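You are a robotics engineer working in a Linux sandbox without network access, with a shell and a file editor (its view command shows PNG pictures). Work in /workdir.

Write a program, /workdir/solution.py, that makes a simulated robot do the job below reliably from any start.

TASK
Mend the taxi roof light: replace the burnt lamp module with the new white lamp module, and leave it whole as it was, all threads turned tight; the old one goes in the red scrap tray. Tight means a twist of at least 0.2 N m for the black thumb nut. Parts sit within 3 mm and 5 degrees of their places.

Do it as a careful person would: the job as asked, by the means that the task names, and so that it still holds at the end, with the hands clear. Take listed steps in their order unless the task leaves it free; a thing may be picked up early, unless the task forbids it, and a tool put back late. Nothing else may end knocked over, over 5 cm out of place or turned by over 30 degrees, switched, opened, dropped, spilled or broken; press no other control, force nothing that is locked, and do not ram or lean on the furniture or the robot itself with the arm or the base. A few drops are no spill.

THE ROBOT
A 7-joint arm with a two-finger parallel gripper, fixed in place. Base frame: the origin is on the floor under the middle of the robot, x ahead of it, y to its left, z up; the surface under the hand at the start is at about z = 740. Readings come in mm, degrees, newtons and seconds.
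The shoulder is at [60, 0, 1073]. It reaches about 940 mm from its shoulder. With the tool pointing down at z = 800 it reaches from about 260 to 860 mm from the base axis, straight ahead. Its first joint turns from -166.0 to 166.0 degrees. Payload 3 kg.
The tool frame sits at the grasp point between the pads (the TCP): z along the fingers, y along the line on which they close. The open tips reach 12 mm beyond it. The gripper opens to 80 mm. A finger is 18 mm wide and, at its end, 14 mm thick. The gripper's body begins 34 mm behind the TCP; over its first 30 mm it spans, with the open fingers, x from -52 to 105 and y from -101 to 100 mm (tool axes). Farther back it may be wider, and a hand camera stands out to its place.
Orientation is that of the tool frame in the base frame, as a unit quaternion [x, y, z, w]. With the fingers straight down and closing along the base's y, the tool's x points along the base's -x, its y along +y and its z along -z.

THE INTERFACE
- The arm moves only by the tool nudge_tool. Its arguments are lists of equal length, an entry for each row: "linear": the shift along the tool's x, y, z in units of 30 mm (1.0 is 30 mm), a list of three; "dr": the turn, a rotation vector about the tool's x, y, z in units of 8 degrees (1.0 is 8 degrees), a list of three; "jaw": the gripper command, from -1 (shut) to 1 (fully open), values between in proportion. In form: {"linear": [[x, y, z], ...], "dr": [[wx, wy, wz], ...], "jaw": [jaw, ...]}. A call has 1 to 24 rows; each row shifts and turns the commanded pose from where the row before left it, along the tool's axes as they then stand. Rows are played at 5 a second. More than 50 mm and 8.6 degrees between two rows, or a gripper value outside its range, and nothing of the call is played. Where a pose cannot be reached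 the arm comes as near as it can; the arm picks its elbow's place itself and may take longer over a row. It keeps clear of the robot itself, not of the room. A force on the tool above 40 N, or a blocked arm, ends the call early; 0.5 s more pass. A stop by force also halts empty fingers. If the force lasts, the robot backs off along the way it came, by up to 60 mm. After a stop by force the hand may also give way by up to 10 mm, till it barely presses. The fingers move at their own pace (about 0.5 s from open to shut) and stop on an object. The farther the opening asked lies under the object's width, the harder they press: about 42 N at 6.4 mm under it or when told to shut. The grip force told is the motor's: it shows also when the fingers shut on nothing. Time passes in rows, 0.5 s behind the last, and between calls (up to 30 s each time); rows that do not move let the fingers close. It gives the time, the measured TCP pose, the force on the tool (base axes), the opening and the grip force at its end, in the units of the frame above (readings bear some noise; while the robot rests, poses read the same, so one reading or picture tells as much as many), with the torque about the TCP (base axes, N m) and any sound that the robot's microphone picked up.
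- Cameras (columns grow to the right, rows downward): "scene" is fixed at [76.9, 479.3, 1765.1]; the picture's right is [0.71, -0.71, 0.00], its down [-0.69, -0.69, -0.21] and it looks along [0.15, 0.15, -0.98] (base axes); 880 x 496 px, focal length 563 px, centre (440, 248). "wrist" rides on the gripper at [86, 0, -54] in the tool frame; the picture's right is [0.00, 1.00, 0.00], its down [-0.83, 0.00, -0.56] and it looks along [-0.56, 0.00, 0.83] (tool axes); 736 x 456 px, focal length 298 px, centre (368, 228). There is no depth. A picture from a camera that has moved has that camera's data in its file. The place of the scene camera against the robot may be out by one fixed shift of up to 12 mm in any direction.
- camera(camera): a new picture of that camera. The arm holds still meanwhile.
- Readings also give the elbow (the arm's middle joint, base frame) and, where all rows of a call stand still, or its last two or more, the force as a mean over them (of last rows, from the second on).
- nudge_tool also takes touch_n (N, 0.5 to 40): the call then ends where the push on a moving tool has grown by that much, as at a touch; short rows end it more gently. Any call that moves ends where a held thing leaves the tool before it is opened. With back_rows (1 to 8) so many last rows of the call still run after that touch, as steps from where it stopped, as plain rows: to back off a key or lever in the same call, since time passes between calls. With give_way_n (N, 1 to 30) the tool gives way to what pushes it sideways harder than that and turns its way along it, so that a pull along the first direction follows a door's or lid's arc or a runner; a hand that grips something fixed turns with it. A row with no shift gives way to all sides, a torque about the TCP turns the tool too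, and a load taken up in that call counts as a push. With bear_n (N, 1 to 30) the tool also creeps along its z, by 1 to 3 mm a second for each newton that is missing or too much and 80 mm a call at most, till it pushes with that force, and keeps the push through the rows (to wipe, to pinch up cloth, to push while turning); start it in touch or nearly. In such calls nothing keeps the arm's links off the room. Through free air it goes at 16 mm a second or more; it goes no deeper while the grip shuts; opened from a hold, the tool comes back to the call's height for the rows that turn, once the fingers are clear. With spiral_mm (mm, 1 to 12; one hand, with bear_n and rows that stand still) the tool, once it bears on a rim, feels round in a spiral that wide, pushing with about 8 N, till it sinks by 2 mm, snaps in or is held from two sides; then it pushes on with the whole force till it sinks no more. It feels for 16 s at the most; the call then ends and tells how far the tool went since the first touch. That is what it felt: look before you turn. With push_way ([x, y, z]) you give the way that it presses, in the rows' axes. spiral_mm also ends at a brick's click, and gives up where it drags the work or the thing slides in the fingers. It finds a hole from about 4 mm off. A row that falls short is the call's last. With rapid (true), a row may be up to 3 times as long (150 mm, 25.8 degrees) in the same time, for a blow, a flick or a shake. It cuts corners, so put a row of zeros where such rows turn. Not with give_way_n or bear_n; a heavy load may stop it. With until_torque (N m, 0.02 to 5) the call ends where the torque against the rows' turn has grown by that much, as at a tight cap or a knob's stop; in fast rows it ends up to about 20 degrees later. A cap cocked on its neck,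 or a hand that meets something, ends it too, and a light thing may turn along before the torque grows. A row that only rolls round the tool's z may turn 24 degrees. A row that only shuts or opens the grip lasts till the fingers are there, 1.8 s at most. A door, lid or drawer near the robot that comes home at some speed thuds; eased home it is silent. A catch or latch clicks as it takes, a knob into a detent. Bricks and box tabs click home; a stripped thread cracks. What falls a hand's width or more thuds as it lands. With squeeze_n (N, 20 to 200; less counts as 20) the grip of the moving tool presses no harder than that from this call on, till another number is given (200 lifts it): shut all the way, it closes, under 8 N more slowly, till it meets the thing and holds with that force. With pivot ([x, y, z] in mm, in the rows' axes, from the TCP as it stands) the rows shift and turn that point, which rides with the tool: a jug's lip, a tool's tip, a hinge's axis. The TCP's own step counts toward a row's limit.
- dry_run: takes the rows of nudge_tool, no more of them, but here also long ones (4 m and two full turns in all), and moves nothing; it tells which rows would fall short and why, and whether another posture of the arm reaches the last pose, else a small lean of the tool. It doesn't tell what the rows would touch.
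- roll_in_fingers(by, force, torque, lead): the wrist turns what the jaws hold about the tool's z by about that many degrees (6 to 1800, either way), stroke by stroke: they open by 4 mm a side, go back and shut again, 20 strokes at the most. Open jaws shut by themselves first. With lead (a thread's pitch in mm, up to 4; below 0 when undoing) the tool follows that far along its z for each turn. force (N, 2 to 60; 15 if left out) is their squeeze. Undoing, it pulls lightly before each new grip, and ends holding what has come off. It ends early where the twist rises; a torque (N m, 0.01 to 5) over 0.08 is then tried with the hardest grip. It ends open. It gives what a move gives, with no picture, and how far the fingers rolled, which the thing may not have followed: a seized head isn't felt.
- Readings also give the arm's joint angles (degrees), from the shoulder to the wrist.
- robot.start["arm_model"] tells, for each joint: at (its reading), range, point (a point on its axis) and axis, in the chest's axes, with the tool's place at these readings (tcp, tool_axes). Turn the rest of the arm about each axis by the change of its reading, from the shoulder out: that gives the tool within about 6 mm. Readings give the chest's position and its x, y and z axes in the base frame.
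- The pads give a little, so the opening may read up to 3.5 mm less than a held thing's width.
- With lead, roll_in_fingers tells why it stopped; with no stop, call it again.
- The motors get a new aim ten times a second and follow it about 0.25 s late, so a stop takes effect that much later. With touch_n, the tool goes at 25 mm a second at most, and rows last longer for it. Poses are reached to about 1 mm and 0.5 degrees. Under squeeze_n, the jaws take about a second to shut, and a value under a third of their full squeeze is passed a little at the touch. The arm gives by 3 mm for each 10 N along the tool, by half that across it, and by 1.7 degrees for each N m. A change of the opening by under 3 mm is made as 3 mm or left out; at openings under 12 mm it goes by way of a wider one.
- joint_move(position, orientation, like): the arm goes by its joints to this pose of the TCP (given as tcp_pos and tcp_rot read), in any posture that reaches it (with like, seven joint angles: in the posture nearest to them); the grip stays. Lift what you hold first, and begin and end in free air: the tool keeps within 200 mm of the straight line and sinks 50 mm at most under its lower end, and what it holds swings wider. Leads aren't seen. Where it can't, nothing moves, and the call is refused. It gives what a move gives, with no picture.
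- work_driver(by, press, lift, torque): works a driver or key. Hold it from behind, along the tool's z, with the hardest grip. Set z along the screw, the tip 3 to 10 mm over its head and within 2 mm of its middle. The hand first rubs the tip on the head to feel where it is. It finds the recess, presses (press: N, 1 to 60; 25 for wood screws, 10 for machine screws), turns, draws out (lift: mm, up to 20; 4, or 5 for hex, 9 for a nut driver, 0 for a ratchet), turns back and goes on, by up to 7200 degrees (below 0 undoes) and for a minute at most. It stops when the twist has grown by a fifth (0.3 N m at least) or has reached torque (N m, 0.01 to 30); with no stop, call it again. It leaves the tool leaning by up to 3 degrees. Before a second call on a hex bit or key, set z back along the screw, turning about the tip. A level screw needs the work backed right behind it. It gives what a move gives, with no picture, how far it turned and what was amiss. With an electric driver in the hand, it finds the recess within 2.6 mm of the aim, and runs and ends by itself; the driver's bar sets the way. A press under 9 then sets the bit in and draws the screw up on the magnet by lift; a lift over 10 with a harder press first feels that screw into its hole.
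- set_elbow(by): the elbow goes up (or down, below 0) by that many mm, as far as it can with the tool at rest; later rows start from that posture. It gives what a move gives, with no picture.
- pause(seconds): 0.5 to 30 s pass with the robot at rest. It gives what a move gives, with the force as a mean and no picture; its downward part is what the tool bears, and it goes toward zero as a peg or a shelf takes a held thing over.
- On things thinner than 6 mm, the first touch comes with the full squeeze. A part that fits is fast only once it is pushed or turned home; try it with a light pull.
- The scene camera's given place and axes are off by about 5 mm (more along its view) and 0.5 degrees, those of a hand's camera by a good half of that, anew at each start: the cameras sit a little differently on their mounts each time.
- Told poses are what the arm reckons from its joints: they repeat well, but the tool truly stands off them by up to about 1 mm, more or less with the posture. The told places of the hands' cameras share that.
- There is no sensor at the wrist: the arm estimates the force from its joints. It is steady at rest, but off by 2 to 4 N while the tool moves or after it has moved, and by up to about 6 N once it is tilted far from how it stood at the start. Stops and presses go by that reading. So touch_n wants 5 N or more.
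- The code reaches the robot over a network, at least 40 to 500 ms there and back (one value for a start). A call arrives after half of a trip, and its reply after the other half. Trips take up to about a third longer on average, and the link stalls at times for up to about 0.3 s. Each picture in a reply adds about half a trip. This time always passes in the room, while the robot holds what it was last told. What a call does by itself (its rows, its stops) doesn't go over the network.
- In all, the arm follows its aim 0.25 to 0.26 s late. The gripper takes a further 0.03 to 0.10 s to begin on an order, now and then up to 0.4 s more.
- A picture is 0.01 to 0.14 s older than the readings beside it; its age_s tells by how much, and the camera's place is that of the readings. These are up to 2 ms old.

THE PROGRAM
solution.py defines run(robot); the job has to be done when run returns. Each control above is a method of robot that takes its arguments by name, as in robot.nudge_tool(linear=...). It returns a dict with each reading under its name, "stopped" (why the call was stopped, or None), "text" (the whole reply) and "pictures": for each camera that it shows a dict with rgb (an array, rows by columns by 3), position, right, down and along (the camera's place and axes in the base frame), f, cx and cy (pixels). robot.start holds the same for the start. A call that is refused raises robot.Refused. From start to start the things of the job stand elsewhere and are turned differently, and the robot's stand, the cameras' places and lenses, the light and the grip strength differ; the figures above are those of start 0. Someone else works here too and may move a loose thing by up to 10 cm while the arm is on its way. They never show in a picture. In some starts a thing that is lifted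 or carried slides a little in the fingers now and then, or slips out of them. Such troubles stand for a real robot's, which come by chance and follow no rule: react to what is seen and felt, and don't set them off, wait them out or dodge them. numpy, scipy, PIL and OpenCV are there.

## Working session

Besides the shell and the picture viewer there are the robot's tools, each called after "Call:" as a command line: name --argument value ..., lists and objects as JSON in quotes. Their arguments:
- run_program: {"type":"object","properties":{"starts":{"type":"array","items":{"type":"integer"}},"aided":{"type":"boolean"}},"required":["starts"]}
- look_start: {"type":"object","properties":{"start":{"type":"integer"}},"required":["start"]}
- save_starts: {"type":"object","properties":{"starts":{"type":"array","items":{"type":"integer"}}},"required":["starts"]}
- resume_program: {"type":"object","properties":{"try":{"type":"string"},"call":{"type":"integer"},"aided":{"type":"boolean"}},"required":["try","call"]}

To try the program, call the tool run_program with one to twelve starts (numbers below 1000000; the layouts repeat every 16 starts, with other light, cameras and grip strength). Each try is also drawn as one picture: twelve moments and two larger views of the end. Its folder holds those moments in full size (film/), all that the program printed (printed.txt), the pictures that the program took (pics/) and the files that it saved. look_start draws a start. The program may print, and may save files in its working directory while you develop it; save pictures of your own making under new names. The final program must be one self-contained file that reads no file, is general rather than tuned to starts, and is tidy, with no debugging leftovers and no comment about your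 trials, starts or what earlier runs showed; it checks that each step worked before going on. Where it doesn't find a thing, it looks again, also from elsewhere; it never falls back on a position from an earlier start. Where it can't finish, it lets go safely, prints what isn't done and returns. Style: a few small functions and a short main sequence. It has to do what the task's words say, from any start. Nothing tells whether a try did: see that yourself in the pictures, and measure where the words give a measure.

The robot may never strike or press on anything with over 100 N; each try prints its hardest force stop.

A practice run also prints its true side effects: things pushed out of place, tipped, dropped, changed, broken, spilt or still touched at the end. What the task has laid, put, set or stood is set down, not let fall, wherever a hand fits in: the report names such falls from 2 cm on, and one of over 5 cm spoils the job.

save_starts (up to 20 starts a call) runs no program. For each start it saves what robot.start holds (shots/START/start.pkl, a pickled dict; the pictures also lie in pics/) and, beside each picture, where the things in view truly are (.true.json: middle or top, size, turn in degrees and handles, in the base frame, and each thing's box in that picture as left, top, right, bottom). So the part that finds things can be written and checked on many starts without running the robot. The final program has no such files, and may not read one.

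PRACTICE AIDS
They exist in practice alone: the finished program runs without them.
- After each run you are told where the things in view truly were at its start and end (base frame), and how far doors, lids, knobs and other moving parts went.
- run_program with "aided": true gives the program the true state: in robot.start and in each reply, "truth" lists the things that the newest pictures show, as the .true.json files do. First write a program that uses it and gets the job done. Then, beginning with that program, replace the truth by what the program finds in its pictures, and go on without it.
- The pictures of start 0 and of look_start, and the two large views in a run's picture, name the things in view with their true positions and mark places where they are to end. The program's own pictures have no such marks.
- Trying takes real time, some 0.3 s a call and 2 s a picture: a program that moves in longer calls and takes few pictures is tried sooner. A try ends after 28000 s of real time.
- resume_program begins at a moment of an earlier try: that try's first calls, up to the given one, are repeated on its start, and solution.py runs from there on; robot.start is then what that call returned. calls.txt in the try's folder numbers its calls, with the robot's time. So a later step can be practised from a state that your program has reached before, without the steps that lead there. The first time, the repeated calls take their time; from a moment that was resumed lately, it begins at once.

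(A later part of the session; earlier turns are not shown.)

```bash
cd /workdir; ls runs | tail -14; for s in 38 37 46 35; do echo "=== $s"; grep -n -E '!!|DROP|FALLEN|STATE|out of reach|stopped' runs/024_start$s/log.txt | cut -c1-260 | tail -22; done
```

```text
023_start45
023_start46
024_start32
024_start33
024_start34
024_start35
024_start37
024_start38
024_start41
024_start42
024_start43
024_start44
024_start46
024_start47
=== 38
453: 816 1988.2     * nudge_tool {'out of reach, approached as far as the arm can': 'row 2 (row 2: joint 5, 6 at its end (1 is at the shoulder); short by 9.0 mm and 0.0 degrees)'} [221.7, 475.4, 949.3] F [-0.5, -1.0, -1.9] w 80.0
456: 818 1989.9      * nudge_tool {'out of reach, approached as far as the arm can': 'row 1 (row 1: joint 5, 6 at its end (1 is at the shoulder); short by 3.0 mm and 6.0 degrees)'} [221.7, 475.4, 949.2] F [0.1, -0.9, -2.1] w 80.0
457: 818 1989.9    !! find_fallen Trouble('the arm was stopped on its way') w 80.0
458: 818 1989.9    FALLEN hood [233. 525. 787.] tilt 42 truth (array([-0., 68.,  6.]), 98)
460: 820 1991.9     * nudge_tool {'out of reach, approached as far as the arm can': 'row 2 (row 2: joint 5, 6 at its end (1 is at the shoulder); short by 9.0 mm and 0.0 degrees)'} [218.5, 472.2, 954.9] F [0.9, -0.3, -1.8] w 80.0
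463: 822 1993.7      * nudge_tool {'out of reach, approached as far as the arm can': 'row 1 (row 1: joint 5, 6 at its end (1 is at the shoulder); short by 3.0 mm and 6.0 degrees)'} [218.4, 472.3, 954.8] F [0.0, 0.2, -2.1] w 80.0
464: 822 1993.7    !! find_fallen Trouble('the arm was stopped on its way') w 80.0
465: 822 1993.7    FALLEN hood [233. 525. 787.] tilt 42 truth (array([-0., 68.,  6.]), 98)
467: 824 1995.6     * nudge_tool {'out of reach, approached as far as the arm can': 'row 2 (row 2: joint 5, 6 at its end (1 is at the shoulder); short by 11.0 mm and 1.0 degrees)'} [214.6, 469.5, 961.8] F [-0.7, 0.4, -3.0] w 80.0
470: 826 1997.4      * nudge_tool {'out of reach, approached as far as the arm can': 'row 1 (row 1: joint 5, 6 at its end (1 is at the shoulder); short by 3.0 mm and 6.0 degrees)'} [214.9, 468.8, 961.2] F [0.2, 1.4, -1.2] w 80.0
471: 826 1997.4    !! find_fallen Trouble('the arm was stopped on its way') w 80.0
472: 826 1997.4    FALLEN hood [233. 525. 787.] tilt 42 truth (array([-0., 68.,  6.]), 98)
474: 828 1999.3     * nudge_tool {'out of reach, approached as far as the arm can': 'row 2 (row 2: joint 5, 6 at its end (1 is at the shoulder); short by 11.0 mm and 1.0 degrees)'} [210.7, 465.4, 967.8] F [0.0, -0.8, -2.2] w 80.0
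477: 830 2001.0      * nudge_tool {'out of reach, approached as far as the arm can': 'row 1 (row 1: joint 5, 6 at its end (1 is at the shoulder); short by 3.0 mm and 6.0 degrees)'} [211.1, 464.6, 967.8] F [2.3, 0.2, -2.4] w 80.0
478: 830 2001.0    !! find_fallen Trouble('the arm was stopped on its way') w 80.0
479: 830 2001.0    FALLEN hood [233. 525. 787.] tilt 42 truth (array([-0., 68.,  6.]), 98)
481: 832 2003.0     * nudge_tool {'out of reach, approached as far as the arm can': 'row 2 (row 2: joint 5, 6 at its end (1 is at the shoulder); short by 9.0 mm and 0.0 degrees)'} [208.4, 462.6, 973.4] F [1.6, -1.4, -1.4] w 80.0
484: 834 2004.8      * nudge_tool {'out of reach, approached as far as the arm can': 'row 1 (row 1: joint 5, 6 at its end (1 is at the shoulder); short by 3.0 mm and 6.0 degrees)'} [208.5, 462.5, 972.2] F [0.6, -0.6, -1.4] w 80.0
485: 834 2004.8    !! find_fallen Trouble('the arm was stopped on its way') w 80.0
486: 834 2004.8    FALLEN hood [233. 525. 787.] tilt 42 truth (array([-0., 68.,  6.]), 98)
487: 835 2004.8  STATE [('white ', [-64.0, -0.0, 22.0], 0), ('white ', [-1.0, -0.0, 22.0], 0), ('white ', [63.0, -0.0, 22.0], 0), ('burnt ', [292.0, -224.0, 11.0], 0)]
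489: 837 2007.0     * nudge_tool {'out of reach, approached as far as the arm can': 'row 2 (row 2: joint 5, 6 at its end (1 is at the shoulder); short by 12.0 mm and 1.0 degrees)'} [204.4, 458.6, 979.2] F [0.4, 0.3, -0.9] w 80.0
=== 37
161: 316  804.1    FALLEN burnt module [380. 512. 748.] tilt 1 truth (array([-1., -0., -1.]), 0)
173: 324  827.1      * nudge_tool {'stopped': "stopped in row 8: the force on the tool changed by as much as was asked; the commanded pose now lies on the row's line, as far along as the tool got"} [378.3, 512.7, 766.3] F [-2.0, -1.9, 3.3] w 58.0
174: 324  827.1    !! take_fallen Trouble('the fingers met something on their way down') w 58.0
179: 342  867.0    FALLEN burnt module [380. 512. 748.] tilt 0 truth (array([-1., -0., -1.]), 0)
191: 350  888.9      * nudge_tool {'stopped': "stopped in row 8: the force on the tool changed by as much as was asked; the commanded pose now lies on the row's line, as far along as the tool got"} [380.1, 512.0, 766.4] F [-0.8, -1.8, 1.9] w 58.0
192: 350  888.9    !! take_fallen Trouble('the fingers met something on their way down') w 58.0
197: 369  929.5    FALLEN burnt module [380. 512. 748.] tilt 1 truth (array([-1., -0., -1.]), 0)
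209: 377  950.8      * nudge_tool {'stopped': "stopped in row 8: the force on the tool changed by as much as was asked; the commanded pose now lies on the row's line, as far along as the tool got"} [380.0, 512.2, 766.3] F [-0.9, -1.0, 0.8] w 58.0
210: 377  950.8    !! take_fallen Trouble('the fingers met something on their way down') w 58.0
215: 395  990.3    FALLEN burnt module [380. 512. 748.] tilt 0 truth (array([-1., -0., -1.]), 0)
227: 403 1011.9      * nudge_tool {'stopped': "stopped in row 8: the force on the tool changed by as much as was asked; the commanded pose now lies on the row's line, as far along as the tool got"} [380.0, 512.2, 766.4] F [-0.9, -2.4, 2.8] w 57.7
228: 403 1011.9    !! take_fallen Trouble('the fingers met something on their way down') w 57.7
233: 421 1051.7    FALLEN burnt module [380. 512. 748.] tilt 1 truth (array([-1., -0., -1.]), 0)
245: 429 1073.6      * nudge_tool {'stopped': "stopped in row 8: the force on the tool changed by as much as was asked; the commanded pose now lies on the row's line, as far along as the tool got"} [379.3, 512.1, 766.1] F [-1.7, -1.8, 2.0] w 58.0
246: 429 1073.6    !! take_fallen Trouble('the fingers met something on their way down') w 58.0
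251: 447 1113.3    FALLEN burnt module [380. 512. 748.] tilt 0 truth (array([-1., -0., -1.]), 0)
263: 455 1134.4      * nudge_tool {'stopped': "stopped in row 8: the force on the tool changed by as much as was asked; the commanded pose now lies on the row's line, as far along as the tool got"} [378.8, 512.6, 766.7] F [-1.1, -1.8, 0.9] w 58.0
264: 455 1134.4    !! take_fallen Trouble('the fingers met something on their way down') w 58.0
269: 473 1173.8    FALLEN burnt module [380. 512. 748.] tilt 0 truth (array([-1., -0., -1.]), 0)
281: 481 1194.8      * nudge_tool {'stopped': 'stopped in row 7: the force on the tool passed its limit at 40 N (the readings are from after the stop); the commanded pose is now the measured one'} [379.5, 512.2, 766.5] F [-0.9, -0.5, -0.1] w 58.0
282: 481 1194.8    !! take_fallen Trouble('the fingers met something on their way down') w 58.0
283: 482 1194.8  STATE [('white ', [-65.0, -0.0, 22.0], 0), ('white ', [-226.0, -140.0, 7.0], 0), ('white ', [63.0, -0.0, 22.0], 0), ('burnt ', [86.0, -56.0, 7.0], 0)]
=== 46
426: 687 1554.4       * nudge_tool {'stopped': "stopped in row 5: the force on the tool changed by as much as was asked; the commanded pose now lies on the row's line, as far along as the tool got"} [269.5, 585.6, 798.7] F [0.0, -0.9, 1.2] w 45.9
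435: 704 1610.9    FALLEN hood [268. 581. 782.] tilt 8 truth (array([-0.,  0.,  0.]), 8)
453: 725 1659.8       * nudge_tool {'stopped': "stopped in row 5: the force on the tool changed by as much as was asked; the commanded pose now lies on the row's line, as far along as the tool got"} [269.9, 585.6, 798.3] F [-0.6, -3.3, 0.6] w 45.9
462: 742 1716.9    FALLEN hood [269. 581. 782.] tilt 8 truth (array([-1., -0.,  0.]), 8)
471: 756 1761.7       * nudge_tool {'stopped': "stopped in row 9: the force on the tool changed by as much as was asked; the commanded pose now lies on the row's line, as far along as the tool got"} [268.2, 579.7, 804.9] F [1.7, -0.2, 0.4] w 42.9
472: 757 1763.1     !! lift Trouble('the hood could not be lifted') w 59.7
481: 774 1819.8    FALLEN hood [268. 584. 775.] tilt 0 truth (array([-0., -0.,  0.]), 0)
522: 812 1924.0    FALLEN hood [270. 585. 775.] tilt 0 truth (array([ 0., -0., -0.]), 0)
535: 821 1960.3   !! refit_hood Trouble('a module is out of its socket') w 79.9
540: 838 1997.8    FALLEN new module [213. 677. 765.] tilt 22 truth (array([-0., -0., -1.]), 21)
544: 843 2013.7      * nudge_tool {'stopped': "stopped in row 8: the force on the tool changed by as much as was asked; the commanded pose now lies on the row's line, as far along as the tool got"} [213.3, 676.9, 782.0] F [0.0, -1.4, 3.5] w 57.8
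545: 843 2013.7    !! take_fallen Trouble('the fingers met something on their way down') w 57.8
550: 861 2050.6    FALLEN new module [214. 677. 764.] tilt 21 truth (array([-1., -0., -0.]), 21)
554: 866 2065.5      * nudge_tool {'stopped': "stopped in row 8: the force on the tool changed by as much as was asked; the commanded pose now lies on the row's line, as far along as the tool got"} [212.8, 676.4, 781.4] F [1.0, -1.0, -0.1] w 57.8
555: 866 2065.5    !! take_fallen Trouble('the fingers met something on their way down') w 57.8
560: 884 2101.6    FALLEN new module [213. 677. 765.] tilt 21 truth (array([-0., -0., -1.]), 21)
564: 889 2117.4      * nudge_tool {'stopped': "stopped in row 8: the force on the tool changed by as much as was asked; the commanded pose now lies on the row's line, as far along as the tool got"} [213.5, 676.2, 781.3] F [1.0, -3.3, 2.7] w 57.5
565: 889 2117.4    !! take_fallen Trouble('the fingers met something on their way down') w 57.5
570: 907 2153.4    FALLEN new module [214. 677. 765.] tilt 21 truth (array([-1., -0., -1.]), 21)
574: 912 2168.1      * nudge_tool {'stopped': "stopped in row 8: the force on the tool changed by as much as was asked; the commanded pose now lies on the row's line, as far along as the tool got"} [213.2, 676.7, 781.4] F [-0.5, -0.2, 1.8] w 57.8
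575: 912 2168.1    !! take_fallen Trouble('the fingers met something on their way down') w 57.8
576: 913 2168.1  STATE [('white ', [-65.0, 1.0, 24.0], 21), ('white ', [-0.0, 0.0, 22.0], 0), ('white ', [63.0, -0.0, 22.0], 0), ('burnt ', [287.0, -104.0, 11.0], 0)]
=== 35
468: 770 1532.6    !! park Trouble('the hood slipped out of the fingers') w 0.0
473: 787 1588.8    FALLEN hood [198. 620. 775.] tilt 0 truth (array([ 0.,  0., -0.]), 0)
495: 826 1700.3    FALLEN hood [130. 612. 775.] tilt 0 truth (array([ 1., -0., -0.]), 0)
497: 827 1700.3  STATE [('white ', [-64.0, -0.0, 22.0], 0), ('white ', [-0.0, -0.0, 22.0], 0), ('white ', [64.0, -0.0, 22.0], 0), ('burnt ', [91.0, 162.0, 11.0], 0)]
511: 849 1754.7    DROP hood [ 235.65  603.57  834.89  -78.53    0.06 -179.9 ] rel [ -5.8  -38.19  94.89   6.95]
532: 852 1759.1    !! insert Trouble('the hood sits badly in the fingers') w 46.4
537: 854 1766.5    !! park Trouble('the hood slid down in the fingers') w 41.0
552: 869 1782.8   !! refit_hood Trouble('a module is out of its socket') w 55.0
557: 886 1819.3    FALLEN new module [314. 668. 762.] tilt 177 truth (array([-0.,  0., -1.]), 180)
576: 926 1902.7    FALLEN new module [421. 376. 750.] tilt 77 truth (array([-0.,  0., -1.]), 90)
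595: 960 1972.4    FALLEN new module [417. 359. 748.] tilt 0 truth (array([-0.,  0., -1.]), 0)
627:1003 2035.2       * nudge_tool {'stopped': "stopped in row 14: the force on the tool changed by as much as was asked; the commanded pose now lies on the row's line, as far along as the tool got", 'heard': 'snap'} [283.2, 667.5, 769.9] F [-0.1, -2.9, 3.4] w
648:1035 2077.7  STATE [('burnt ', [78.0, 163.0, 11.0], 0)]
663:1063 2110.8      !! search Trouble('the thumb nut is nowhere to be seen') w 60.1
697:1112 2159.7      !! search Trouble('the thumb nut is nowhere to be seen') w 73.7
722:1153 2206.9      !! search Trouble('the thumb nut is nowhere to be seen') w 80.0
757:1190 2244.3     !! measure Trouble('the thumb nut could not be measured') w 80.0
791:1239 2292.6      !! search Trouble('the thumb nut is nowhere to be seen') w 80.0
807:1271 2326.2      !! search Trouble('the thumb nut is nowhere to be seen') w 80.0
842:1308 2365.4     !! measure Trouble('the thumb nut could not be measured') w 80.0
877:1346 2404.2     !! measure Trouble('the thumb nut could not be measured') w 80.0
878:1347 2404.2  STATE [('burnt ', [77.0, 163.0, 11.0], 0)]
```

```bash
cd /workdir; sed -n 415,456p runs/024_start38/log.txt | cut -c1-260; sed -n 800,818p runs/024_start38/calls.txt | cut -c1-300
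```

```text
 766 1850.9    shut hood 69.50 20
 767 1852.4     = shut  [215.7, 688.0, 787.3] F [-1.3, -0.5, -0.1] w 69.6 17.6 cpu0
 767 1852.4    shut hood 69.50 200
 768 1853.8     = shut  [215.6, 688.1, 787.3] F [-0.8, -0.7, -0.3] w 69.6 43.9 cpu0
 768 1853.8    lift hood
 769 1855.4     = lift  [216.2, 687.8, 812.3] F [-0.1, -0.2, -3.3] w 69.6 43.4 cpu0
 769 1855.4    = take_fallen [  0.     7.4   20.77   0.     0.   -42.  ] [216.2, 687.8, 812.3] F [-0.1, -0.2, -3.3] w 69.6 43.4 cpu0
 769 1855.4   park hood [  0.     7.4   20.77   0.     0.   -42.  ]
 769 1855.4    free_spot hood  [  0.     7.4   20.77   0.     0.   -42.  ]
 769 1855.4     = free_spot [240.   510.   740.     4.77   0.     0.  ] [216.2, 687.8, 812.3] F [-0.1, -0.2, -3.3] w 69.6 43.4 cpu2
 771 1862.0      * nudge_tool {'stopped': 'stopped in row 11: the held thing left the tool; the commanded pose is now the measured one'} [235.8, 538.8, 842.9] F [-0.1, 0.4, 1.0] w 0.0
 771 1862.0    !! park Trouble('the hood slipped out of the fingers') w 0.0
 771 1862.0  let_go
 773 1864.5  recover
 773 1864.5   find_fallen hood
 788 1919.0     fit light's base 0.93 d [0.02 0.09 0.   0.   0.   0.  ] v [784, 786, 788] truth-est [-1.  -0.3  9. ] 0.4 tilt 0
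 788 1919.0    FALLEN hood [233. 593. 793.] tilt 98 truth (array([0., 0., 0.]), 98)
 788 1919.0   take_fallen hood
 792 1951.0    confirm hood
 792 1951.0     fit hood 0.98 d [-0.09 -0.1  -0.15  0.03  0.    0.  ] v [792] truth-est [ 0.1  0.2 -0.1] -0.4 tilt 98
 798 1958.0    shut hood 69.50 20
 799 1959.4     = shut  [232.2, 596.0, 816.2] F [-0.5, 0.8, -0.8] w 69.6 18.3 cpu0
 799 1959.4    shut hood 69.50 200
 800 1960.3     = shut  [232.2, 596.0, 816.1] F [-0.5, 0.8, -0.9] w 69.6 42.5 cpu0
 800 1960.3    lift hood
 801 1962.0     = lift  [232.4, 596.3, 840.8] F [-0.2, -0.1, -1.4] w 69.6 42.8 cpu0
 801 1962.0    = take_fallen [  0.     7.4   20.77   0.     0.   -42.  ] [232.4, 596.3, 840.8] F [-0.2, -0.1, -1.4] w 69.6 42.8 cpu0
 801 1962.0   park hood [  0.     7.4   20.77   0.     0.   -42.  ]
 801 1962.0    free_spot hood  [  0.     7.4   20.77   0.     0.   -42.  ]
 801 1962.0     = free_spot [240.   495.   740.    12.39   0.     0.  ] [232.4, 596.3, 840.8] F [-0.2, -0.1, -1.4] w 69.6 42.8 cpu0
 803 1967.1    lower hood [238.41 502.23 760.77  12.39   0.   -42.  ]
 808 1972.4     = lower -1.22 [236.9, 507.6, 801.1] F [-0.4, -0.3, 4.1] w 69.6 43.0 cpu0
 808 1972.4    release hood [238.41 502.23 760.77  12.39   0.   -42.  ] 
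 811 1980.5   find_fallen hood
 814 1986.2      * nudge_tool {'out of reach, approached as far as the arm can': 'row 13 (row 13: joint 5, 6 at its end (1 is at the shoulder); short by 3.0 mm and 4.0 degrees)'} [224.8, 478.3, 944.0] F [0.4, -0.7, -0.7] w 80.0
 814 1986.2    !! find_fallen Trouble('the arm was stopped on its way') w 80.0
 814 1986.2    FALLEN hood [233. 525. 787.] tilt 42 truth (array([-0., 68.,  6.]), 98)
 814 1986.2  let_go
 816 1988.2     * nudge_tool {'out of reach, approached as far as the arm can': 'row 2 (row 2: joint 5, 6 at its end (1 is at the shoulder); short by 9.0 mm and 0.0 degrees)'} [221.7, 475.4, 949.3] F [-0.5, -1.0, -1.9] w 80.0
 816 1988.2  recover
 816 1988.2   find_fallen hood
 818 1989.9      * nudge_tool {'out of reach, approached as far as the arm can': 'row 1 (row 1: joint 5, 6 at its end (1 is at the shoulder); short by 3.0 mm and 6.0 degrees)'} [221.7, 475.4, 949.2] F [0.1, -0.9, -2.1] w 80.0
800 1960.3 s nudge_tool
801 1962.0 s nudge_tool
802 1965.2 s nudge_tool
803 1967.1 s nudge_tool
804 1968.3 s nudge_tool
805 1969.2 s nudge_tool
806 1970.1 s nudge_tool
807 1971.0 s nudge_tool
808 1972.4 s nudge_tool
809 1977.9 s nudge_tool
810 1978.8 s nudge_tool
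811 1980.5 s nudge_tool
812 1981.3 s nudge_tool
813 1982.6 s nudge_tool
814 1986.2 s nudge_tool
815 1987.1 s nudge_tool
816 1988.2 s nudge_tool
817 1989.0 s nudge_tool
818 1989.9 s nudge_tool
```

```bash
cd /workdir; for s in 34 42 43; do echo "=== $s"; grep -n -E '!!|DROP|FALLEN|STATE|out of reach' runs/024_start$s/log.txt | cut -c1-200 | tail -32; done
```

```text
=== 34
386: 677 1526.9    FALLEN new module [364. 463. 748.] tilt 179 truth (array([-1.,  0., -1.]), 180)
409: 718 1618.0    FALLEN new module [362. 463. 748.] tilt 180 truth (array([-1.,  0., -1.]), 180)
426: 742 1664.8   !! recover Trouble('the new module could not be stood up') w 31.0
431: 761 1711.2    FALLEN new module [362. 463. 748.] tilt 180 truth None
454: 802 1804.2    FALLEN new module [359. 462. 748.] tilt 179 truth None
477: 842 1894.2    FALLEN new module [360. 463. 748.] tilt 180 truth (array([ 0.,  0., -1.]), 180)
500: 883 1984.6    FALLEN new module [362. 464. 747.] tilt 180 truth (array([-0., -0., -0.]), 180)
521: 924 2074.3    FALLEN new module [360. 464. 748.] tilt 180 truth (array([-0.,  0., -1.]), 180)
544: 965 2164.2    FALLEN new module [361. 464. 747.] tilt 180 truth (array([-0.,  0., -0.]), 180)
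561: 989 2212.2   !! recover Trouble('the new module could not be stood up') w 31.0
566:1008 2258.9    FALLEN new module [361. 464. 747.] tilt 180 truth (array([-1., -0., -0.]), 180)
585:1049 2349.0    FALLEN new module [361. 464. 747.] tilt 180 truth None
608:1090 2439.6    FALLEN new module [361. 464. 747.] tilt 180 truth None
631:1131 2528.9    FALLEN new module [360. 464. 748.] tilt 180 truth (array([-0.,  0., -1.]), 180)
654:1172 2620.5    FALLEN new module [360. 465. 747.] tilt 180 truth None
677:1213 2710.9    FALLEN new module [360. 463. 748.] tilt 180 truth None
694:1237 2756.8   !! recover Trouble('the new module could not be stood up') w 31.0
703:1256 2803.3    FALLEN new module [361. 465. 747.] tilt 179 truth (array([ 0.,  0., -0.]), 180)
722:1297 2892.3    FALLEN new module [361. 465. 748.] tilt 179 truth (array([ 0.,  0., -1.]), 180)
745:1338 2979.8    FALLEN new module [361. 465. 748.] tilt 180 truth (array([ 0.,  0., -1.]), 180)
768:1379 3071.5    FALLEN new module [361. 464. 748.] tilt 180 truth None
791:1420 3161.5    FALLEN new module [360. 465. 747.] tilt 180 truth (array([ 0.,  0., -0.]), 180)
812:1461 3249.9    FALLEN new module [359. 463. 747.] tilt 179 truth None
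829:1485 3294.7   !! recover Trouble('the new module could not be stood up') w 31.0
838:1504 3340.8    FALLEN new module [360. 465. 748.] tilt 180 truth None
861:1545 3430.2    FALLEN new module [361. 465. 748.] tilt 179 truth (array([ 0.,  1., -1.]), 180)
884:1586 3521.7    FALLEN new module [359. 466. 748.] tilt 180 truth (array([ 0., -0., -1.]), 180)
907:1627 3611.4    FALLEN new module [359. 466. 748.] tilt 180 truth (array([-0.,  0., -1.]), 180)
930:1668 3700.8    FALLEN new module [358. 465. 748.] tilt 180 truth None
953:1708 3788.7    FALLEN new module [359. 466. 748.] tilt 180 truth None
970:1732 3834.9   !! recover Trouble('the new module could not be stood up') w 31.0
971:1733 3834.9  STATE [('white ', [-64.0, 2.0, 22.0], 0), ('white ', [-0.0, 2.0, 22.0], 0), ('white ', [149.0, -249.0, 7.0], 180), ('burnt ', [259.0, -193.0, 11.0], 0)]
=== 42
102: 207  455.6    DROP hood [222.31 602.44 835.41 -41.84   0.   180.  ] rel [ 46.82 -49.27  95.41   0.4 ]
104: 208  458.6    !! park Trouble('the hood slipped out of the fingers') w 0.0
109: 225  518.2    FALLEN hood [210. 601. 783.] tilt 23 truth (array([ 1.,  0., -0.]), 23)
136: 263  634.7    FALLEN hood [224. 479. 774.] tilt 0 truth (array([ 0., -0.,  1.]), 0)
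138: 264  634.7  STATE [('white ', [-63.0, 2.0, 22.0], 0), ('white ', [-107.0, -113.0, 7.0], 0), ('white ', [65.0, 1.0, 22.0], 0), ('burnt ', [1.0, 1.0, 22.0], 0)]
187: 310  722.1  STATE [('white ', [-64.0, 1.0, 22.0], 0), ('white ', [-108.0, -114.0, 7.0], 0), ('white ', [65.0, -0.0, 22.0], 0), ('burnt ', [269.0, 152.0, 11.0], 0)]
207: 342  757.4    DROP new module [  62.7   657.7   791.2  -113.41   -0.1   179.94] rel [-107.89 -115.53   51.2   -71.05]
209: 343  759.7    !! insert Trouble('the new module slipped out of the fingers') w 0.0
218: 361  797.1    FALLEN new module [ 63. 657. 747.] tilt 0 truth (array([ 0., -0., -0.]), 0)
240: 400  867.5    FALLEN new module [ 59. 660. 748.] tilt 0 truth (array([ 1., -0., -1.]), 0)
277: 443  928.3  STATE [('white ', [-64.0, 1.0, 21.0], 0), ('white ', [0.0, 1.0, 21.0], 0), ('white ', [64.0, 0.0, 21.0], 0), ('burnt ', [270.0, 151.0, 10.0], 0)]
291: 465  953.6    DROP hood [ 220.28  642.84  834.84  -42.23   -0.13 -179.71] rel [ 18.5  -20.33  94.84   0.01]
293: 466  958.2    !! insert Trouble('the hood slid down in the fingers') w 42.3
316: 474  969.7    !! park Trouble('the hood met something on its way down') w 57.4
325: 491 1029.2    FALLEN hood [296. 712. 796.] tilt 16 truth (array([1., 0., 0.]), 16)
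349: 507 1078.9    !! park Trouble('the hood met something on its way down') w 59.8
358: 524 1137.8    FALLEN hood [344. 779. 764.] tilt 98 truth (array([ 1., -0.,  0.]), 98)
360: 524 1137.8    !! take_fallen Trouble("it is out of the arm's reach") w 80.1
369: 541 1229.2    FALLEN hood [344. 779. 763.] tilt 98 truth (array([ 1., -0.,  1.]), 98)
371: 541 1229.2    !! take_fallen Trouble("it is out of the arm's reach") w 80.1
380: 558 1320.3    FALLEN hood [344. 779. 763.] tilt 98 truth (array([ 1., -0.,  1.]), 98)
382: 558 1320.3    !! take_fallen Trouble("it is out of the arm's reach") w 80.1
391: 575 1410.5    FALLEN hood [344. 779. 764.] tilt 98 truth (array([ 1., -0.,  0.]), 98)
393: 575 1410.5    !! take_fallen Trouble("it is out of the arm's reach") w 80.1
402: 592 1501.1    FALLEN hood [344. 779. 764.] tilt 98 truth (array([ 1., -0., -0.]), 98)
404: 592 1501.1    !! take_fallen Trouble("it is out of the arm's reach") w 80.1
405: 593 1501.1  STATE [('white ', [-56.0, 34.0, 22.0], 0), ('white ', [5.0, 53.0, 22.0], 0), ('white ', [67.0, 72.0, 22.0], 0), ('burnt ', [270.0, 153.0, 11.0], 0)]
=== 43
167: 255  757.5    FALLEN hood [330. 315. 782.] tilt 3 truth (array([ 0.,  1., -0.]), 3)
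194: 293  880.3    FALLEN hood [330. 315. 782.] tilt 3 truth (array([0., 0., 0.]), 3)
221: 331 1003.5    FALLEN hood [330. 315. 782.] tilt 3 truth (array([-0.,  0.,  0.]), 3)
248: 369 1126.9    FALLEN hood [330. 315. 782.] tilt 3 truth (array([-0.,  1.,  0.]), 3)
269: 392 1189.1    !! park Trouble('the hood met something on its way down') w 60.0
278: 409 1252.0    FALLEN hood [330. 315. 782.] tilt 3 truth (array([-0., -0.,  0.]), 3)
305: 447 1372.2    FALLEN hood [330. 314. 782.] tilt 3 truth (array([-0.,  1.,  0.]), 3)
332: 485 1490.7    FALLEN hood [330. 315. 782.] tilt 3 truth (array([0., 0., 0.]), 3)
359: 523 1611.6    FALLEN hood [330. 315. 782.] tilt 3 truth (array([0., 0., 0.]), 3)
386: 559 1730.1    FALLEN hood [329. 315. 782.] tilt 3 truth (array([-0., -0., -0.]), 3)
407: 578 1785.2    !! park Trouble('the hood met something on its way down') w 60.0
416: 595 1845.2    FALLEN hood [331. 315. 782.] tilt 3 truth (array([-1.,  1., -0.]), 3)
443: 633 1961.4    FALLEN hood [330. 315. 782.] tilt 3 truth (array([0., 0., 0.]), 3)
470: 671 2078.2    FALLEN hood [330. 315. 782.] tilt 3 truth (array([0., 0., 0.]), 3)
497: 709 2197.1    FALLEN hood [331. 315. 782.] tilt 3 truth (array([-1.,  0., -0.]), 3)
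524: 747 2316.6    FALLEN hood [330. 315. 782.] tilt 3 truth (array([-0.,  0.,  0.]), 3)
545: 770 2376.4    !! park Trouble('the hood met something on its way down') w 60.0
554: 787 2438.3    FALLEN hood [330. 316. 782.] tilt 3 truth (array([0., 0., 0.]), 3)
581: 825 2557.2    FALLEN hood [331. 315. 782.] tilt 3 truth (array([-1., -0.,  0.]), 3)
608: 863 2675.4    FALLEN hood [330. 315. 782.] tilt 3 truth (array([-1.,  0.,  0.]), 3)
635: 901 2790.0    FALLEN hood [331. 315. 782.] tilt 3 truth (array([-1.,  1.,  0.]), 3)
662: 939 2901.4    FALLEN hood [330. 315. 782.] tilt 3 truth (array([-0.,  0.,  0.]), 3)
689: 977 3016.1    FALLEN hood [331. 315. 782.] tilt 3 truth (array([ 0., -0.,  0.]), 3)
710:1000 3074.0   !! recover Trouble('the hood could not be stood up') w 59.7
719:1017 3133.4    FALLEN hood [329. 315. 782.] tilt 3 truth (array([-0., -0., -0.]), 3)
746:1055 3247.2    FALLEN hood [331. 315. 782.] tilt 3 truth (array([-1., -0., -0.]), 3)
773:1093 3361.8    FALLEN hood [330. 315. 782.] tilt 3 truth (array([-0., -0.,  0.]), 3)
800:1131 3477.6    FALLEN hood [330. 314. 782.] tilt 3 truth (array([-0., -0.,  0.]), 3)
827:1169 3597.2    FALLEN hood [330. 315. 782.] tilt 3 truth (array([ 0., -0., -0.]), 3)
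854:1207 3716.2    FALLEN hood [330. 315. 782.] tilt 3 truth (array([ 0.,  0., -0.]), 3)
875:1230 3774.1    !! park Trouble('the hood met something on its way down') w 59.7
876:1231 3774.1  STATE [('white ', [-28.0, -0.0, 22.0], 0), ('white ', [100.0, 96.0, 7.0], 0), ('white ', [100.0, 1.0, 22.0], 0), ('burnt ', [35.0, 0.0, 22.0], 0)]
```

```bash
cd /workdir; sed -n 96,196p runs/024_start43/log.txt | cut -c1-210; ls runs/024_start43 runs/024_start43/film
```

```text
 185  521.8   park hood
 185  521.8    free_spot hood  [0. 0. 0. 0. 0. 0.]
 185  521.8     = free_spot [330.  315.  740.  -49.9   0.    0. ] [103.7, 574.1, 829.3] F [1.2, -0.7, -1.8] w 46.0 42.6 cpu21
 186  543.8    DROP hood [ 130.92  542.88  835.65  -49.54   -0.04 -179.85] rel [40.97  0.7  95.65  0.36]
 187  547.2     after drop w 41.8 [2.0, 1.3, 1.3]
 188  551.0    !! park Trouble('the hood slid down in the fingers') w 41.8
 188  551.0  let_go
 189  552.9   park hood [0. 0. 0. 0. 0. 0.]
 189  552.9    free_spot hood  [0. 0. 0. 0. 0. 0.]
 189  552.9     = free_spot [330.  315.  740.  -49.9   0.    0. ] [329.5, 316.2, 860.5] F [1.0, -1.0, -3.1] w 41.8 43.0 cpu0
 191  554.5    check_hold hood 
 191  554.5      fit hood 0.69 d [0.   0.2  2.34 0.2  1.12 0.  ] v [191] truth-est [-43.6  52.3   2.4] -0.2 tilt 2
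 191  554.5      fit hood 0.67 d [0.   0.19 5.32 0.19 1.14 0.  ] v [191] truth-est [-43.6  52.3   2.4] -0.2 tilt 2
 191  554.5      fit hood 0.73 d [-0.    0.19  9.27  0.2   1.26 -0.  ] v [191] truth-est [-43.6  52.4   2.4] -0.2 tilt 2
 191  554.5      fit hood 0.63 d [-0.    0.18 -1.58  0.14  0.89 -0.  ] v [191] truth-est [-43.5  52.2   2.3] -0.1 tilt 2
 191  554.5      fit hood 0.67 d [-0.    0.18  2.43  0.18  0.99  0.  ] v [191] truth-est [-40.9  49.2   2.2] -0.1 tilt 2
 191  554.5      fit hood 0.66 d [ 0.    0.17  2.39  0.12  0.84 -0.  ] v [191] truth-est [-46.   55.2   2.4] -0.1 tilt 2
 191  554.5      fit hood 0.31 d [-0.    2.08  0.88 -2.23  2.92  0.  ] v [191] truth-est [-41.7  47.1   7. ] 2.3 tilt 2
 191  554.5      fit hood 0.44 d [-0.    0.96  3.07 -0.54  1.66  0.  ] v [191] truth-est [-40.1  46.9   9. ] 0.6 tilt 2
 191  554.5      fit hood 0.31 d [ 0.    0.36  3.23  0.25  3.41 -0.  ] v [191] truth-est [-40.3  48.2  -2.3] -0.2 tilt 2
 191  554.5      fit hood 0.28 d [ 0.    0.57  3.47 -0.61  4.33  0.  ] v [191] truth-est [-38.2  45.4   1.4] 0.7 tilt 2
 191  554.5      fit hood 0.53 d [-0.    0.17  0.46 -0.37  1.56  0.  ] v [191] truth-est [-42.3  50.8   4.6] 0.5 tilt 2
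 191  554.5      fit hood 0.45 d [-0.   -0.12  4.27 -0.19 -7.2  -0.  ] v [191] truth-est [-44.5  53.8   3.6] 0.2 tilt 2
 191  554.5      fit hood 0.26 d [ 0.    0.06  5.43  0.   -3.31 -0.  ] v [191] truth-est [-46.3  55.7   6.6] 0.0 tilt 2
 191  554.5      fit hood 0.67 d [-0.    0.24 -1.68  0.2  -8.87 -0.  ] v [191] truth-est [-43.4  52.1   2.4] -0.2 tilt 2
 191  554.5      fit hood 0.47 d [ 0.   -0.01  1.78 -0.07 -7.73 -0.  ] v [191] truth-est [-41.5  50.1   3. ] 0.1 tilt 2
 191  554.5      fit hood 0.68 d [-0.    0.25  2.29  0.21 -8.84 -0.  ] v [191] truth-est [-46.4  55.7   2.5] -0.2 tilt 2
 191  554.5     = check_hold True [328.8, 316.2, 827.8] F [-0.6, 2.4, -1.1] w 41.8 42.5 cpu1
 191  554.5    lower hood [330.  315.  740.  -49.9   0.    0. ]
 196  561.9       * nudge_tool {'stopped': "stopped in row 3: the force on the tool changed by as much as was asked; the commanded pose now lies on the row's line, as far along as the tool got"} [329.0, 316.7, 
 196  561.9     = lower 8.80 [329.0, 316.7, 814.0] F [-0.3, 2.0, 0.4] w 41.8 42.1 cpu0
 196  561.9    release hood [330.  315.  740.  -49.9   0.    0. ] 
 198  565.0    !! park Trouble('the hood met something on its way down') w 55.9
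 198  565.0  let_go
 200  567.9  recover
 200  567.9   find_fallen hood
 215  628.9     fit light's base 0.67 d [4.28 0.45 0.   0.16 0.   0.  ] v [211, 213, 215] truth-est [ 20.9 -24.8   9. ] -0.3 tilt 0
 215  628.9     fit light's base 0.29 d [ 3.51 -3.19  0.    2.67  0.    0.  ] v [211, 213, 215] truth-est [ 39.5 -10.1   9. ] -2.8 tilt 0
 215  628.9     fit light's base 0.28 d [ 4.76 -3.14  0.    1.09  0.    0.  ] v [211, 213, 215] truth-est [  8. -35.   9.] -1.2 tilt 0
 215  628.9     fit light's base 0.35 d [ 0.5  -1.44  0.    2.11  0.    0.  ] v [211, 213, 215] truth-est [55.4 -0.7  9. ] -2.2 tilt 0
 215  628.9     fit light's base 0.20 d [ 4.25 -0.66  0.    0.49  0.    0.  ] v [211, 213, 215] truth-est [ -8.8 -49.9   9. ] -0.6 tilt 0
 215  628.9    FALLEN hood [285. 368. 790.] tilt 6 truth (array([-0.,  0.,  0.]), 6)
 215  628.9   take_fallen hood
 219  665.1    confirm hood
 219  665.1     fit hood 1.00 d [-1.13 -0.11 -0.11  0.01  0.    0.  ] v [219] truth-est [ 0.8 -0.5  0.3] -0.2 tilt 6
 225  673.2    shut hood 46 20
 226  676.0     = shut  [286.3, 366.7, 806.0] F [0.4, -0.6, -1.2] w 46.0 21.1 cpu0
 226  676.0    shut hood 46 200
 227  677.6     = shut  [286.3, 366.7, 806.0] F [-0.2, -0.9, 0.9] w 46.0 41.7 cpu0
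 227  677.6    lift hood
 228  679.4     = lift  [285.4, 366.8, 831.2] F [1.7, 0.3, -2.2] w 46.0 41.4 cpu0
 228  679.4    = take_fallen [0.  0.  1.5 0.  0.  0. ] [285.4, 366.8, 831.2] F [1.7, 0.3, -2.2] w 46.0 41.4 cpu0
 228  679.4   park hood [0.  0.  1.5 0.  0.  0. ]
 228  679.4    free_spot hood  [0.  0.  1.5 0.  0.  0. ]
 228  679.4     = free_spot [330.   315.   740.   -49.82   0.     0.  ] [285.4, 366.8, 831.2] F [1.7, 0.3, -2.2] w 46.0 41.4 cpu1
 231  683.1    check_hold hood 
 231  683.1      fit hood 0.99 d [ 0.    0.3   0.05  0.03 -0.11 -0.  ] v [231] truth-est [-0.5  0.2  0.3] -0.3 tilt 1
 231  683.1     = check_hold True [329.7, 314.7, 813.0] F [-0.7, 2.9, -0.2] w 46.0 41.3 cpu0
 231  683.1    lower hood [330.   315.   741.5  -49.82   0.     0.  ]
 236  689.9       * nudge_tool {'stopped': "stopped in row 4: the force on the tool changed by as much as was asked; the commanded pose now lies on the row's line, as far along as the tool got"} [330.2, 314.8, 
 236  689.9     = lower 6.16 [330.2, 314.8, 799.0] F [-0.2, 1.3, 0.6] w 45.6 41.4 cpu0
 236  689.9    release hood [330.   315.   741.5  -49.82   0.     0.  ] 
 238  692.9    !! park Trouble('the hood met something on its way down') w 59.7
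 238  692.9  let_go
 240  695.8  recover
 240  695.8   find_fallen hood
 255  757.5     fit light's base 0.57 d [9.23 0.55 0.   0.06 0.   0.  ] v [251, 253, 255] truth-est [ 17.6 -21.1   9. ] -0.2 tilt 0
 255  757.5     fit light's base 0.22 d [12.21 -9.59  0.    0.25  0.    0.  ] v [251, 253, 255] truth-est [38.8  0.6  9. ] -0.4 tilt 0
 255  757.5     fit light's base 0.29 d [-0.02 -3.45  0.   -0.71  0.    0.  ] v [251, 253, 255] truth-est [ 11.4 -38.4   9. ] 0.6 tilt 0
 255  757.5     fit light's base 0.36 d [13.28 -3.3   0.    1.49  0.    0.  ] v [251, 253, 255] truth-est [48.6 10.3  9. ] -1.6 tilt 0
 255  757.5     fit light's base 0.26 d [ 0.94 -2.36  0.    2.12  0.    0.  ] v [251, 253, 255] truth-est [ -5.4 -51.3   9. ] -2.2 tilt 0
 255  757.5    FALLEN hood [330. 315. 782.] tilt 3 truth (array([ 0.,  1., -0.]), 3)
 255  757.5   take_fallen hood
 259  793.2    confirm hood
 259  793.2     fit hood 1.00 d [-0.82 -0.02  0.21  0.06  0.    0.  ] v [259] truth-est [ 0.6 -0.  -0.4] 0.2 tilt 3
 265  801.3    shut hood 46 20
 266  804.2     = shut  [330.7, 314.5, 798.0] F [0.3, 1.0, 1.4] w 46.4 16.6 cpu0
 266  804.2    shut hood 46 200
 267  805.2     = shut  [330.6, 314.4, 798.0] F [-0.1, 0.8, 1.2] w 46.0 41.8 cpu0
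 267  805.2    lift hood
 268  807.1     = lift  [330.9, 314.3, 823.6] F [0.3, 1.1, -3.3] w 46.0 41.2 cpu0
 268  807.1    = take_fallen [0.  0.  1.5 0.  0.  0. ] [330.9, 314.3, 823.6] F [0.3, 1.1, -3.3] w 46.0 41.2 cpu0
 268  807.1   park hood [0.  0.  1.5 0.  0.  0. ]
 268  807.1    free_spot hood  [0.  0.  1.5 0.  0.  0. ]
 268  807.1     = free_spot [330.   315.   740.   -50.27   0.     0.  ] [330.9, 314.3, 823.6] F [0.3, 1.1, -3.3] w 46.0 41.2 cpu0
 271  809.3    check_hold hood 
 271  809.3      fit hood 1.00 d [-0.    0.08 -0.19  0.09 -0.17  0.  ] v [271] truth-est [ 0.   0.2 -0.2] -0.3 tilt 0
 271  809.3     = check_hold True [330.3, 314.3, 812.3] F [-0.9, 1.0, 0.2] w 46.0 41.3 cpu0
 271  809.3    lower hood [330.   315.   741.5  -50.27   0.     0.  ]
 276  816.4       * nudge_tool {'stopped': "stopped in row 5: the force on the tool changed by as much as was asked; the commanded pose now lies on the row's line, as far along as the tool got"} [330.1, 314.5, 
 276  816.4     = lower 5.83 [330.1, 314.5, 798.4] F [0.0, -0.8, 1.1] w 46.0 40.5 cpu0
 276  816.4    release hood [330.   315.   741.5  -50.27   0.     0.  ] 
 278  819.5   find_fallen hood
 293  880.3     fit light's base 0.55 d [9.3  0.68 0.   0.08 0.   0.  ] v [289, 291, 293] truth-est [ 17.5 -21.1   9. ] -0.2 tilt 0
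 293  880.3     fit light's base 0.22 d [12.23 -9.46  0.   -0.07  0.    0.  ] v [289, 291, 293] truth-est [38.7  0.6  9. ] -0.0 tilt 0
 293  880.3     fit light's base 0.29 d [ 2.02 -3.39  0.   -0.09  0.    0.  ] v [289, 291, 293] truth-est [ 10.  -36.9   9. ] -0.0 tilt 0
 293  880.3     fit light's base 0.30 d [15.56 -4.01  0.    1.45  0.    0.  ] v [289, 291, 293] truth-est [47.6 12.5  9. ] -1.5 tilt 0
 293  880.3     fit light's base 0.24 d [-0.48 -2.45  0.    1.82  0.    0.  ] v [289, 291, 293] truth-est [ -4.4 -52.3   9. ] -1.9 tilt 0
 293  880.3    FALLEN hood [330. 315. 782.] tilt 3 truth (array([0., 0., 0.]), 3)
 293  880.3   take_fallen hood
 297  915.4    confirm hood
runs/024_start43:
calls.txt
film
film.png
log.txt
pics
printed.txt
solution.py
views.pkl

runs/024_start43/film:
00_0s.png
01_65s.png
02_174s.png
03_279s.png
04_575s.png
05_922s.png
06_1307s.png
07_1835s.png
08_2557s.png
09_3006s.png
10_3529s.png
11_3778s.png
```

```bash
cd /workdir; sed -n 286,358p runs/024_start42/log.txt | sed -e 's/the force on the tool changed.*got"/touch/' | cut -c1-200; echo; sed -n 386,410p runs/024_start34/log.txt | sed -e 's/the force on the tool changed.*got"/touch/'| cut -c1-200
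```

```text
 462  949.5    shut hood 46
 463  951.0     = shut  [223.1, 479.1, 790.9] F [0.0, -0.8, 0.3] w 45.8 40.3 cpu0
 463  951.0    lift hood
 464  952.6     = lift  [223.2, 479.0, 816.4] F [0.3, 0.4, -1.8] w 45.8 40.2 cpu0
 464  952.6   insert hood
 465  953.6    DROP hood [ 220.28  642.84  834.84  -42.23   -0.13 -179.71] rel [ 18.5  -20.33  94.84   0.01]
 466  958.2     after drop w 42.3 [-0.8, -2.5, 1.4]
 466  958.2    !! insert Trouble('the hood slid down in the fingers') w 42.3
 466  958.2  let_go
 467  959.7   park hood [0. 0. 0. 0. 0. 0.]
 467  959.7    free_spot hood  [0. 0. 0. 0. 0. 0.]
 467  959.7     = free_spot [285.   720.   740.   -42.64   0.     0.  ] [218.5, 670.2, 859.4] F [-1.8, -2.1, -2.7] w 41.3 34.9 cpu0
 470  963.0    check_hold hood 
 470  963.0      fit hood 0.60 d [ 0.    1.25 -0.89 -1.2  -3.07 -0.  ] v [470] truth-est [ 14.  -19.5  -6.6] -2.3 tilt 7
 470  963.0      fit hood 0.57 d [ 0.    1.    1.35 -1.49 -2.03  0.  ] v [470] truth-est [ 13.7 -18.9  -5.8] -2.0 tilt 7
 470  963.0      fit hood 0.59 d [ 0.    0.72  4.26 -1.44 -2.28 -0.  ] v [470] truth-est [ 14.  -18.7  -4.7] -2.0 tilt 7
 470  963.0      fit hood 0.62 d [-0.    2.   -2.46 -0.93 -4.03  0.  ] v [470] truth-est [ 14.  -20.4  -9. ] -2.5 tilt 7
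 470  963.0      fit hood 0.59 d [-0.    1.43 -0.71 -1.25 -2.88 -0.  ] v [470] truth-est [ 16.8 -22.2  -6.7] -2.2 tilt 7
 470  963.0      fit hood 0.60 d [ 0.    1.94  1.72 -0.57 -5.34 -0.  ] v [470] truth-est [ 11.7 -18.2  -9.1] -2.9 tilt 7
 470  963.0      fit hood 0.56 d [-0.    0.3  -1.83  0.48  0.88 -0.  ] v [470] truth-est [ 17.2 -21.   -2.2] -3.9 tilt 7
 470  963.0      fit hood 0.70 d [ 0.   -0.02  1.02  0.67  0.19 -0.  ] v [470] truth-est [ 18.  -21.4  -1. ] -4.1 tilt 7
 470  963.0      fit hood 0.38 d [-0.    1.79 -1.39 -0.19 -0.09 -0.  ] v [470] truth-est [ 16.7 -22.6  -9.6] -3.3 tilt 7
 470  963.0      fit hood 0.44 d [-0.    1.41 -1.42  0.39  1.31 -0.  ] v [470] truth-est [ 19.2 -24.4  -5.7] -3.8 tilt 7
 470  963.0      fit hood 0.64 d [ 0.    1.1  -1.54  0.64  0.31 -0.  ] v [470] truth-est [ 14.  -19.2  -5.5] -4.1 tilt 7
 470  963.0      fit hood 0.99 d [-0.   -0.94 -3.11 -3.48 -4.99 -0.  ] v [470] truth-est [ 12.2 -15.   -1.3] 0.0 tilt 7
 470  963.0     = check_hold True [282.9, 724.1, 839.4] F [-7.2, 2.9, 20.0] w 41.3 35.4 cpu1
 470  963.0    lower hood [285.   720.   740.   -42.64   0.     0.  ]
 472  966.3       * nudge_tool {'stopped': 'stopped in row 3: the force on the tool passed its limit at 47 N (the readings are from after the stop); the commanded pose is now the measured one'} [281.9
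 472  966.3     = lower 19.98 [281.9, 729.7, 830.7] F [-2.4, 0.0, 4.2] w 43.8 40.4 cpu0
 472  966.3    release hood [285.   720.   740.   -42.64   0.     0.  ] 
 474  969.7    !! park Trouble('the hood met something on its way down') w 57.4
 474  969.7  let_go
 476  972.0  recover
 476  972.0   find_fallen hood
 491 1029.2     fit light's base 0.21 d [ 5.03  7.2   0.   -0.23  0.    0.  ] v [487, 489, 491] truth-est [31.2 33.7  9. ] 17.5 tilt 0
 491 1029.2     fit light's base 0.14 d [-1.76  0.9   0.    0.5   0.    0.  ] v [487, 489, 491] truth-est [53.9 48.6  9. ] 16.7 tilt 0
 491 1029.2     fit light's base 0.21 d [3.87 0.34 0.   1.49 0.   0.  ] v [487, 489, 491] truth-est [23.2 23.2  9. ] 15.7 tilt 0
 491 1029.2     fit light's base 0.13 d [-1.85  2.45  0.   -0.25  0.    0.  ] v [487, 489, 491] truth-est [66.4 62.2  9. ] 17.5 tilt 0
 491 1029.2     fit light's base 0.26 d [-1.18  2.48  0.    1.27  0.    0.  ] v [487, 489, 491] truth-est [12.1  3.4  9. ] 16.0 tilt 0
 491 1029.2    FALLEN hood [296. 712. 796.] tilt 16 truth (array([1., 0., 0.]), 16)
 491 1029.2   take_fallen hood
 495 1064.6    confirm hood
 495 1064.6     fit hood 0.93 d [ 2.34 -0.42  0.95  0.05  0.    0.  ] v [495] truth-est [-0.9  2.2 -0.6] -0.7 tilt 16
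 498 1068.5    shut hood 46 20
 499 1070.7     = shut  [299.2, 715.2, 812.2] F [1.7, 2.3, 2.7] w 47.2 18.6 cpu0
 499 1070.7    shut hood 46 200
 500 1071.5     = shut  [299.4, 714.8, 813.5] F [0.9, 1.2, 4.1] w 46.5 36.7 cpu0
 500 1071.5    lift hood
 501 1073.0     = lift  [299.7, 714.8, 836.0] F [-0.5, 0.1, -3.0] w 46.2 34.8 cpu0
 501 1073.0    = take_fallen [0.  0.  1.5 0.  0.  0. ] [299.7, 714.8, 836.0] F [-0.5, 0.1, -3.0] w 46.2 34.8 cpu0
 501 1073.0   park hood [0.  0.  1.5 0.  0.  0. ]
 501 1073.0    free_spot hood  [0.  0.  1.5 0.  0.  0. ]
 501 1073.0     = free_spot [300.   720.   740.   -42.86   0.     0.  ] [299.7, 714.8, 836.0] F [-0.5, 0.1, -3.0] w 46.2 34.8 cpu0
 504 1074.8    check_hold hood 
 504 1074.8      fit hood 0.71 d [ 0.    2.05 -1.48 -0.91 -0.89  0.  ] v [504] truth-est [-0.1 -2.9  2.3] -0.0 tilt 8
 504 1074.8      fit hood 0.70 d [-0.    1.99  1.4  -1.04 -0.48 -0.  ] v [504] truth-est [-0.3 -2.7  2.4] 0.1 tilt 8
 504 1074.8      fit hood 0.54 d [-0.   -0.73 -3.04 -0.45 -2.37 -0.  ] v [504] truth-est [ 2.4 -1.5 10.9] -0.5 tilt 8
 504 1074.8      fit hood 0.99 d [-0.    2.48 -4.28 -0.22 -3.03 -0.  ] v [504] truth-est [ 0.5 -4.2  1.2] -0.7 tilt 8
 504 1074.8     = check_hold True [300.0, 721.1, 819.7] F [-0.6, -0.3, 7.1] w 45.8 34.1 cpu0
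 504 1074.8    lower hood [300.   720.   741.5  -42.86   0.     0.  ]
 505 1076.5       * nudge_tool {'stopped': "stopped in row 4: touch} [300.1, 721.3, 819.8] F [0.2, 1.2, 0.0] w 45.8
 505 1076.5     = lower 24.57 [300.1, 721.3, 819.8] F [0.2, 1.2, 0.0] w 45.8 34.0 cpu0
 505 1076.5    release hood [300.   720.   741.5  -42.86   0.     0.  ] 
 507 1078.9    !! park Trouble('the hood met something on its way down') w 59.8
 507 1078.9  let_go
 509 1081.4  recover
 509 1081.4   find_fallen hood
 524 1137.8     fit light's base 0.19 d [ 5.29  4.53  0.   -0.    0.    0.  ] v [520, 522, 524] truth-est [32.8 35.9  9. ] 17.2 tilt 0
 524 1137.8     fit light's base 0.17 d [0.94 1.07 0.   0.46 0.   0.  ] v [520, 522, 524] truth-est [51.8 50.3  9. ] 16.8 tilt 0
 524 1137.8     fit light's base 0.21 d [ 4.27 -1.24  0.    0.63  0.    0.  ] v [520, 522, 524] truth-est [24.  24.7  9. ] 16.6 tilt 0
 524 1137.8     fit light's base 0.15 d [ 3.19  0.84  0.   -1.3   0.    0.  ] v [520, 522, 524] truth-est [63.7 66.8  9. ] 18.5 tilt 0
 524 1137.8     fit light's base 0.22 d [ 1.39  0.18  0.   -0.34  0.    0.  ] v [520, 522, 524] truth-est [11.7  6.9  9. ] 17.6 tilt 0
 524 1137.8    FALLEN hood [344. 779. 764.] tilt 98 truth (array([ 1., -0.,  0.]), 98)

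 677 1526.9    FALLEN new module [364. 463. 748.] tilt 179 truth (array([-1.,  0., -1.]), 180)
 677 1526.9   take_fallen new module
 681 1543.6    confirm new module
 681 1543.6     fit new module 0.96 d [ 0.   -0.35 -0.21 -0.02  0.   -0.  ] v [681] truth-est [-0.3 -0.1 -0.8] -0.1 tilt 180
 687 1551.0    shut new module 17.50 20
 688 1552.6     = shut  [361.4, 461.0, 756.8] F [0.3, -1.6, 0.7] w 17.5 16.8 cpu0
 688 1552.6    shut new module 17.50 200
 689 1553.6     = shut  [361.4, 460.9, 756.8] F [0.3, -1.7, 0.9] w 17.0 44.1 cpu0
 689 1553.6    lift new module
 690 1555.3     = lift  [360.8, 460.0, 781.4] F [0.7, -0.6, 0.6] w 17.0 43.9 cpu0
 690 1555.3    = take_fallen [  21.29   -0.     28.46 -180.     60.   -180.  ] [360.8, 460.0, 781.4] F [0.7, -0.6, 0.6] w 17.0 43.9 cpu0
 690 1555.3   park new module [  21.29   -0.     28.46 -180.     60.   -180.  ]
 690 1555.3    free_spot new module  [  21.29   -0.     28.46 -180.     60.   -180.  ]
 690 1555.3     = free_spot [330.   435.   740.    41.05   0.     0.  ] [360.8, 460.0, 781.4] F [0.7, -0.6, 0.6] w 17.0 43.9 cpu0
 694 1565.1    lower new module [ 346.06  448.99  768.46 -138.95   60.   -180.  ]
 699 1570.7     = lower -0.73 [346.2, 449.2, 771.1] F [0.8, -1.2, 3.1] w 17.0 44.2 cpu0
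 699 1570.7    release new module [ 346.06  448.99  768.46 -138.95   60.   -180.  ] 
 701 1573.5   find_fallen new module
 718 1618.0     fit light's base 0.86 d [-0.25  0.09  0.   -0.1   0.    0.  ] v [714, 716, 718] truth-est [-0.5  1.7  9. ] 0.2 tilt 0
 718 1618.0     fit light's base 0.42 d [-0.35 13.46  0.    1.26  0.    0.  ] v [714, 716, 718] truth-est [-1.6  8.2  9. ] -1.2 tilt 0
 718 1618.0     fit light's base 0.86 d [ -0.2  -19.52   0.    -0.32   0.     0.  ] v [714, 716, 718] truth-est [-0.5  1.3  9. ] 0.4 tilt 0
 718 1618.0     fit light's base 0.31 d [-0.43  5.95  0.   -0.3   0.    0.  ] v [714, 716, 718] truth-est [-6.2 35.3  9. ] 0.4 tilt 0
 718 1618.0     fit light's base 0.42 d [  0.39 -25.3    0.    -1.72   0.     0.  ] v [714, 716, 718] truth-est [  1.4 -12.8   9. ] 1.8 tilt 0
 718 1618.0    FALLEN new module [362. 463. 748.] tilt 180 truth (array([-1.,  0., -1.]), 180)
 718 1618.0   take_fallen new module
```

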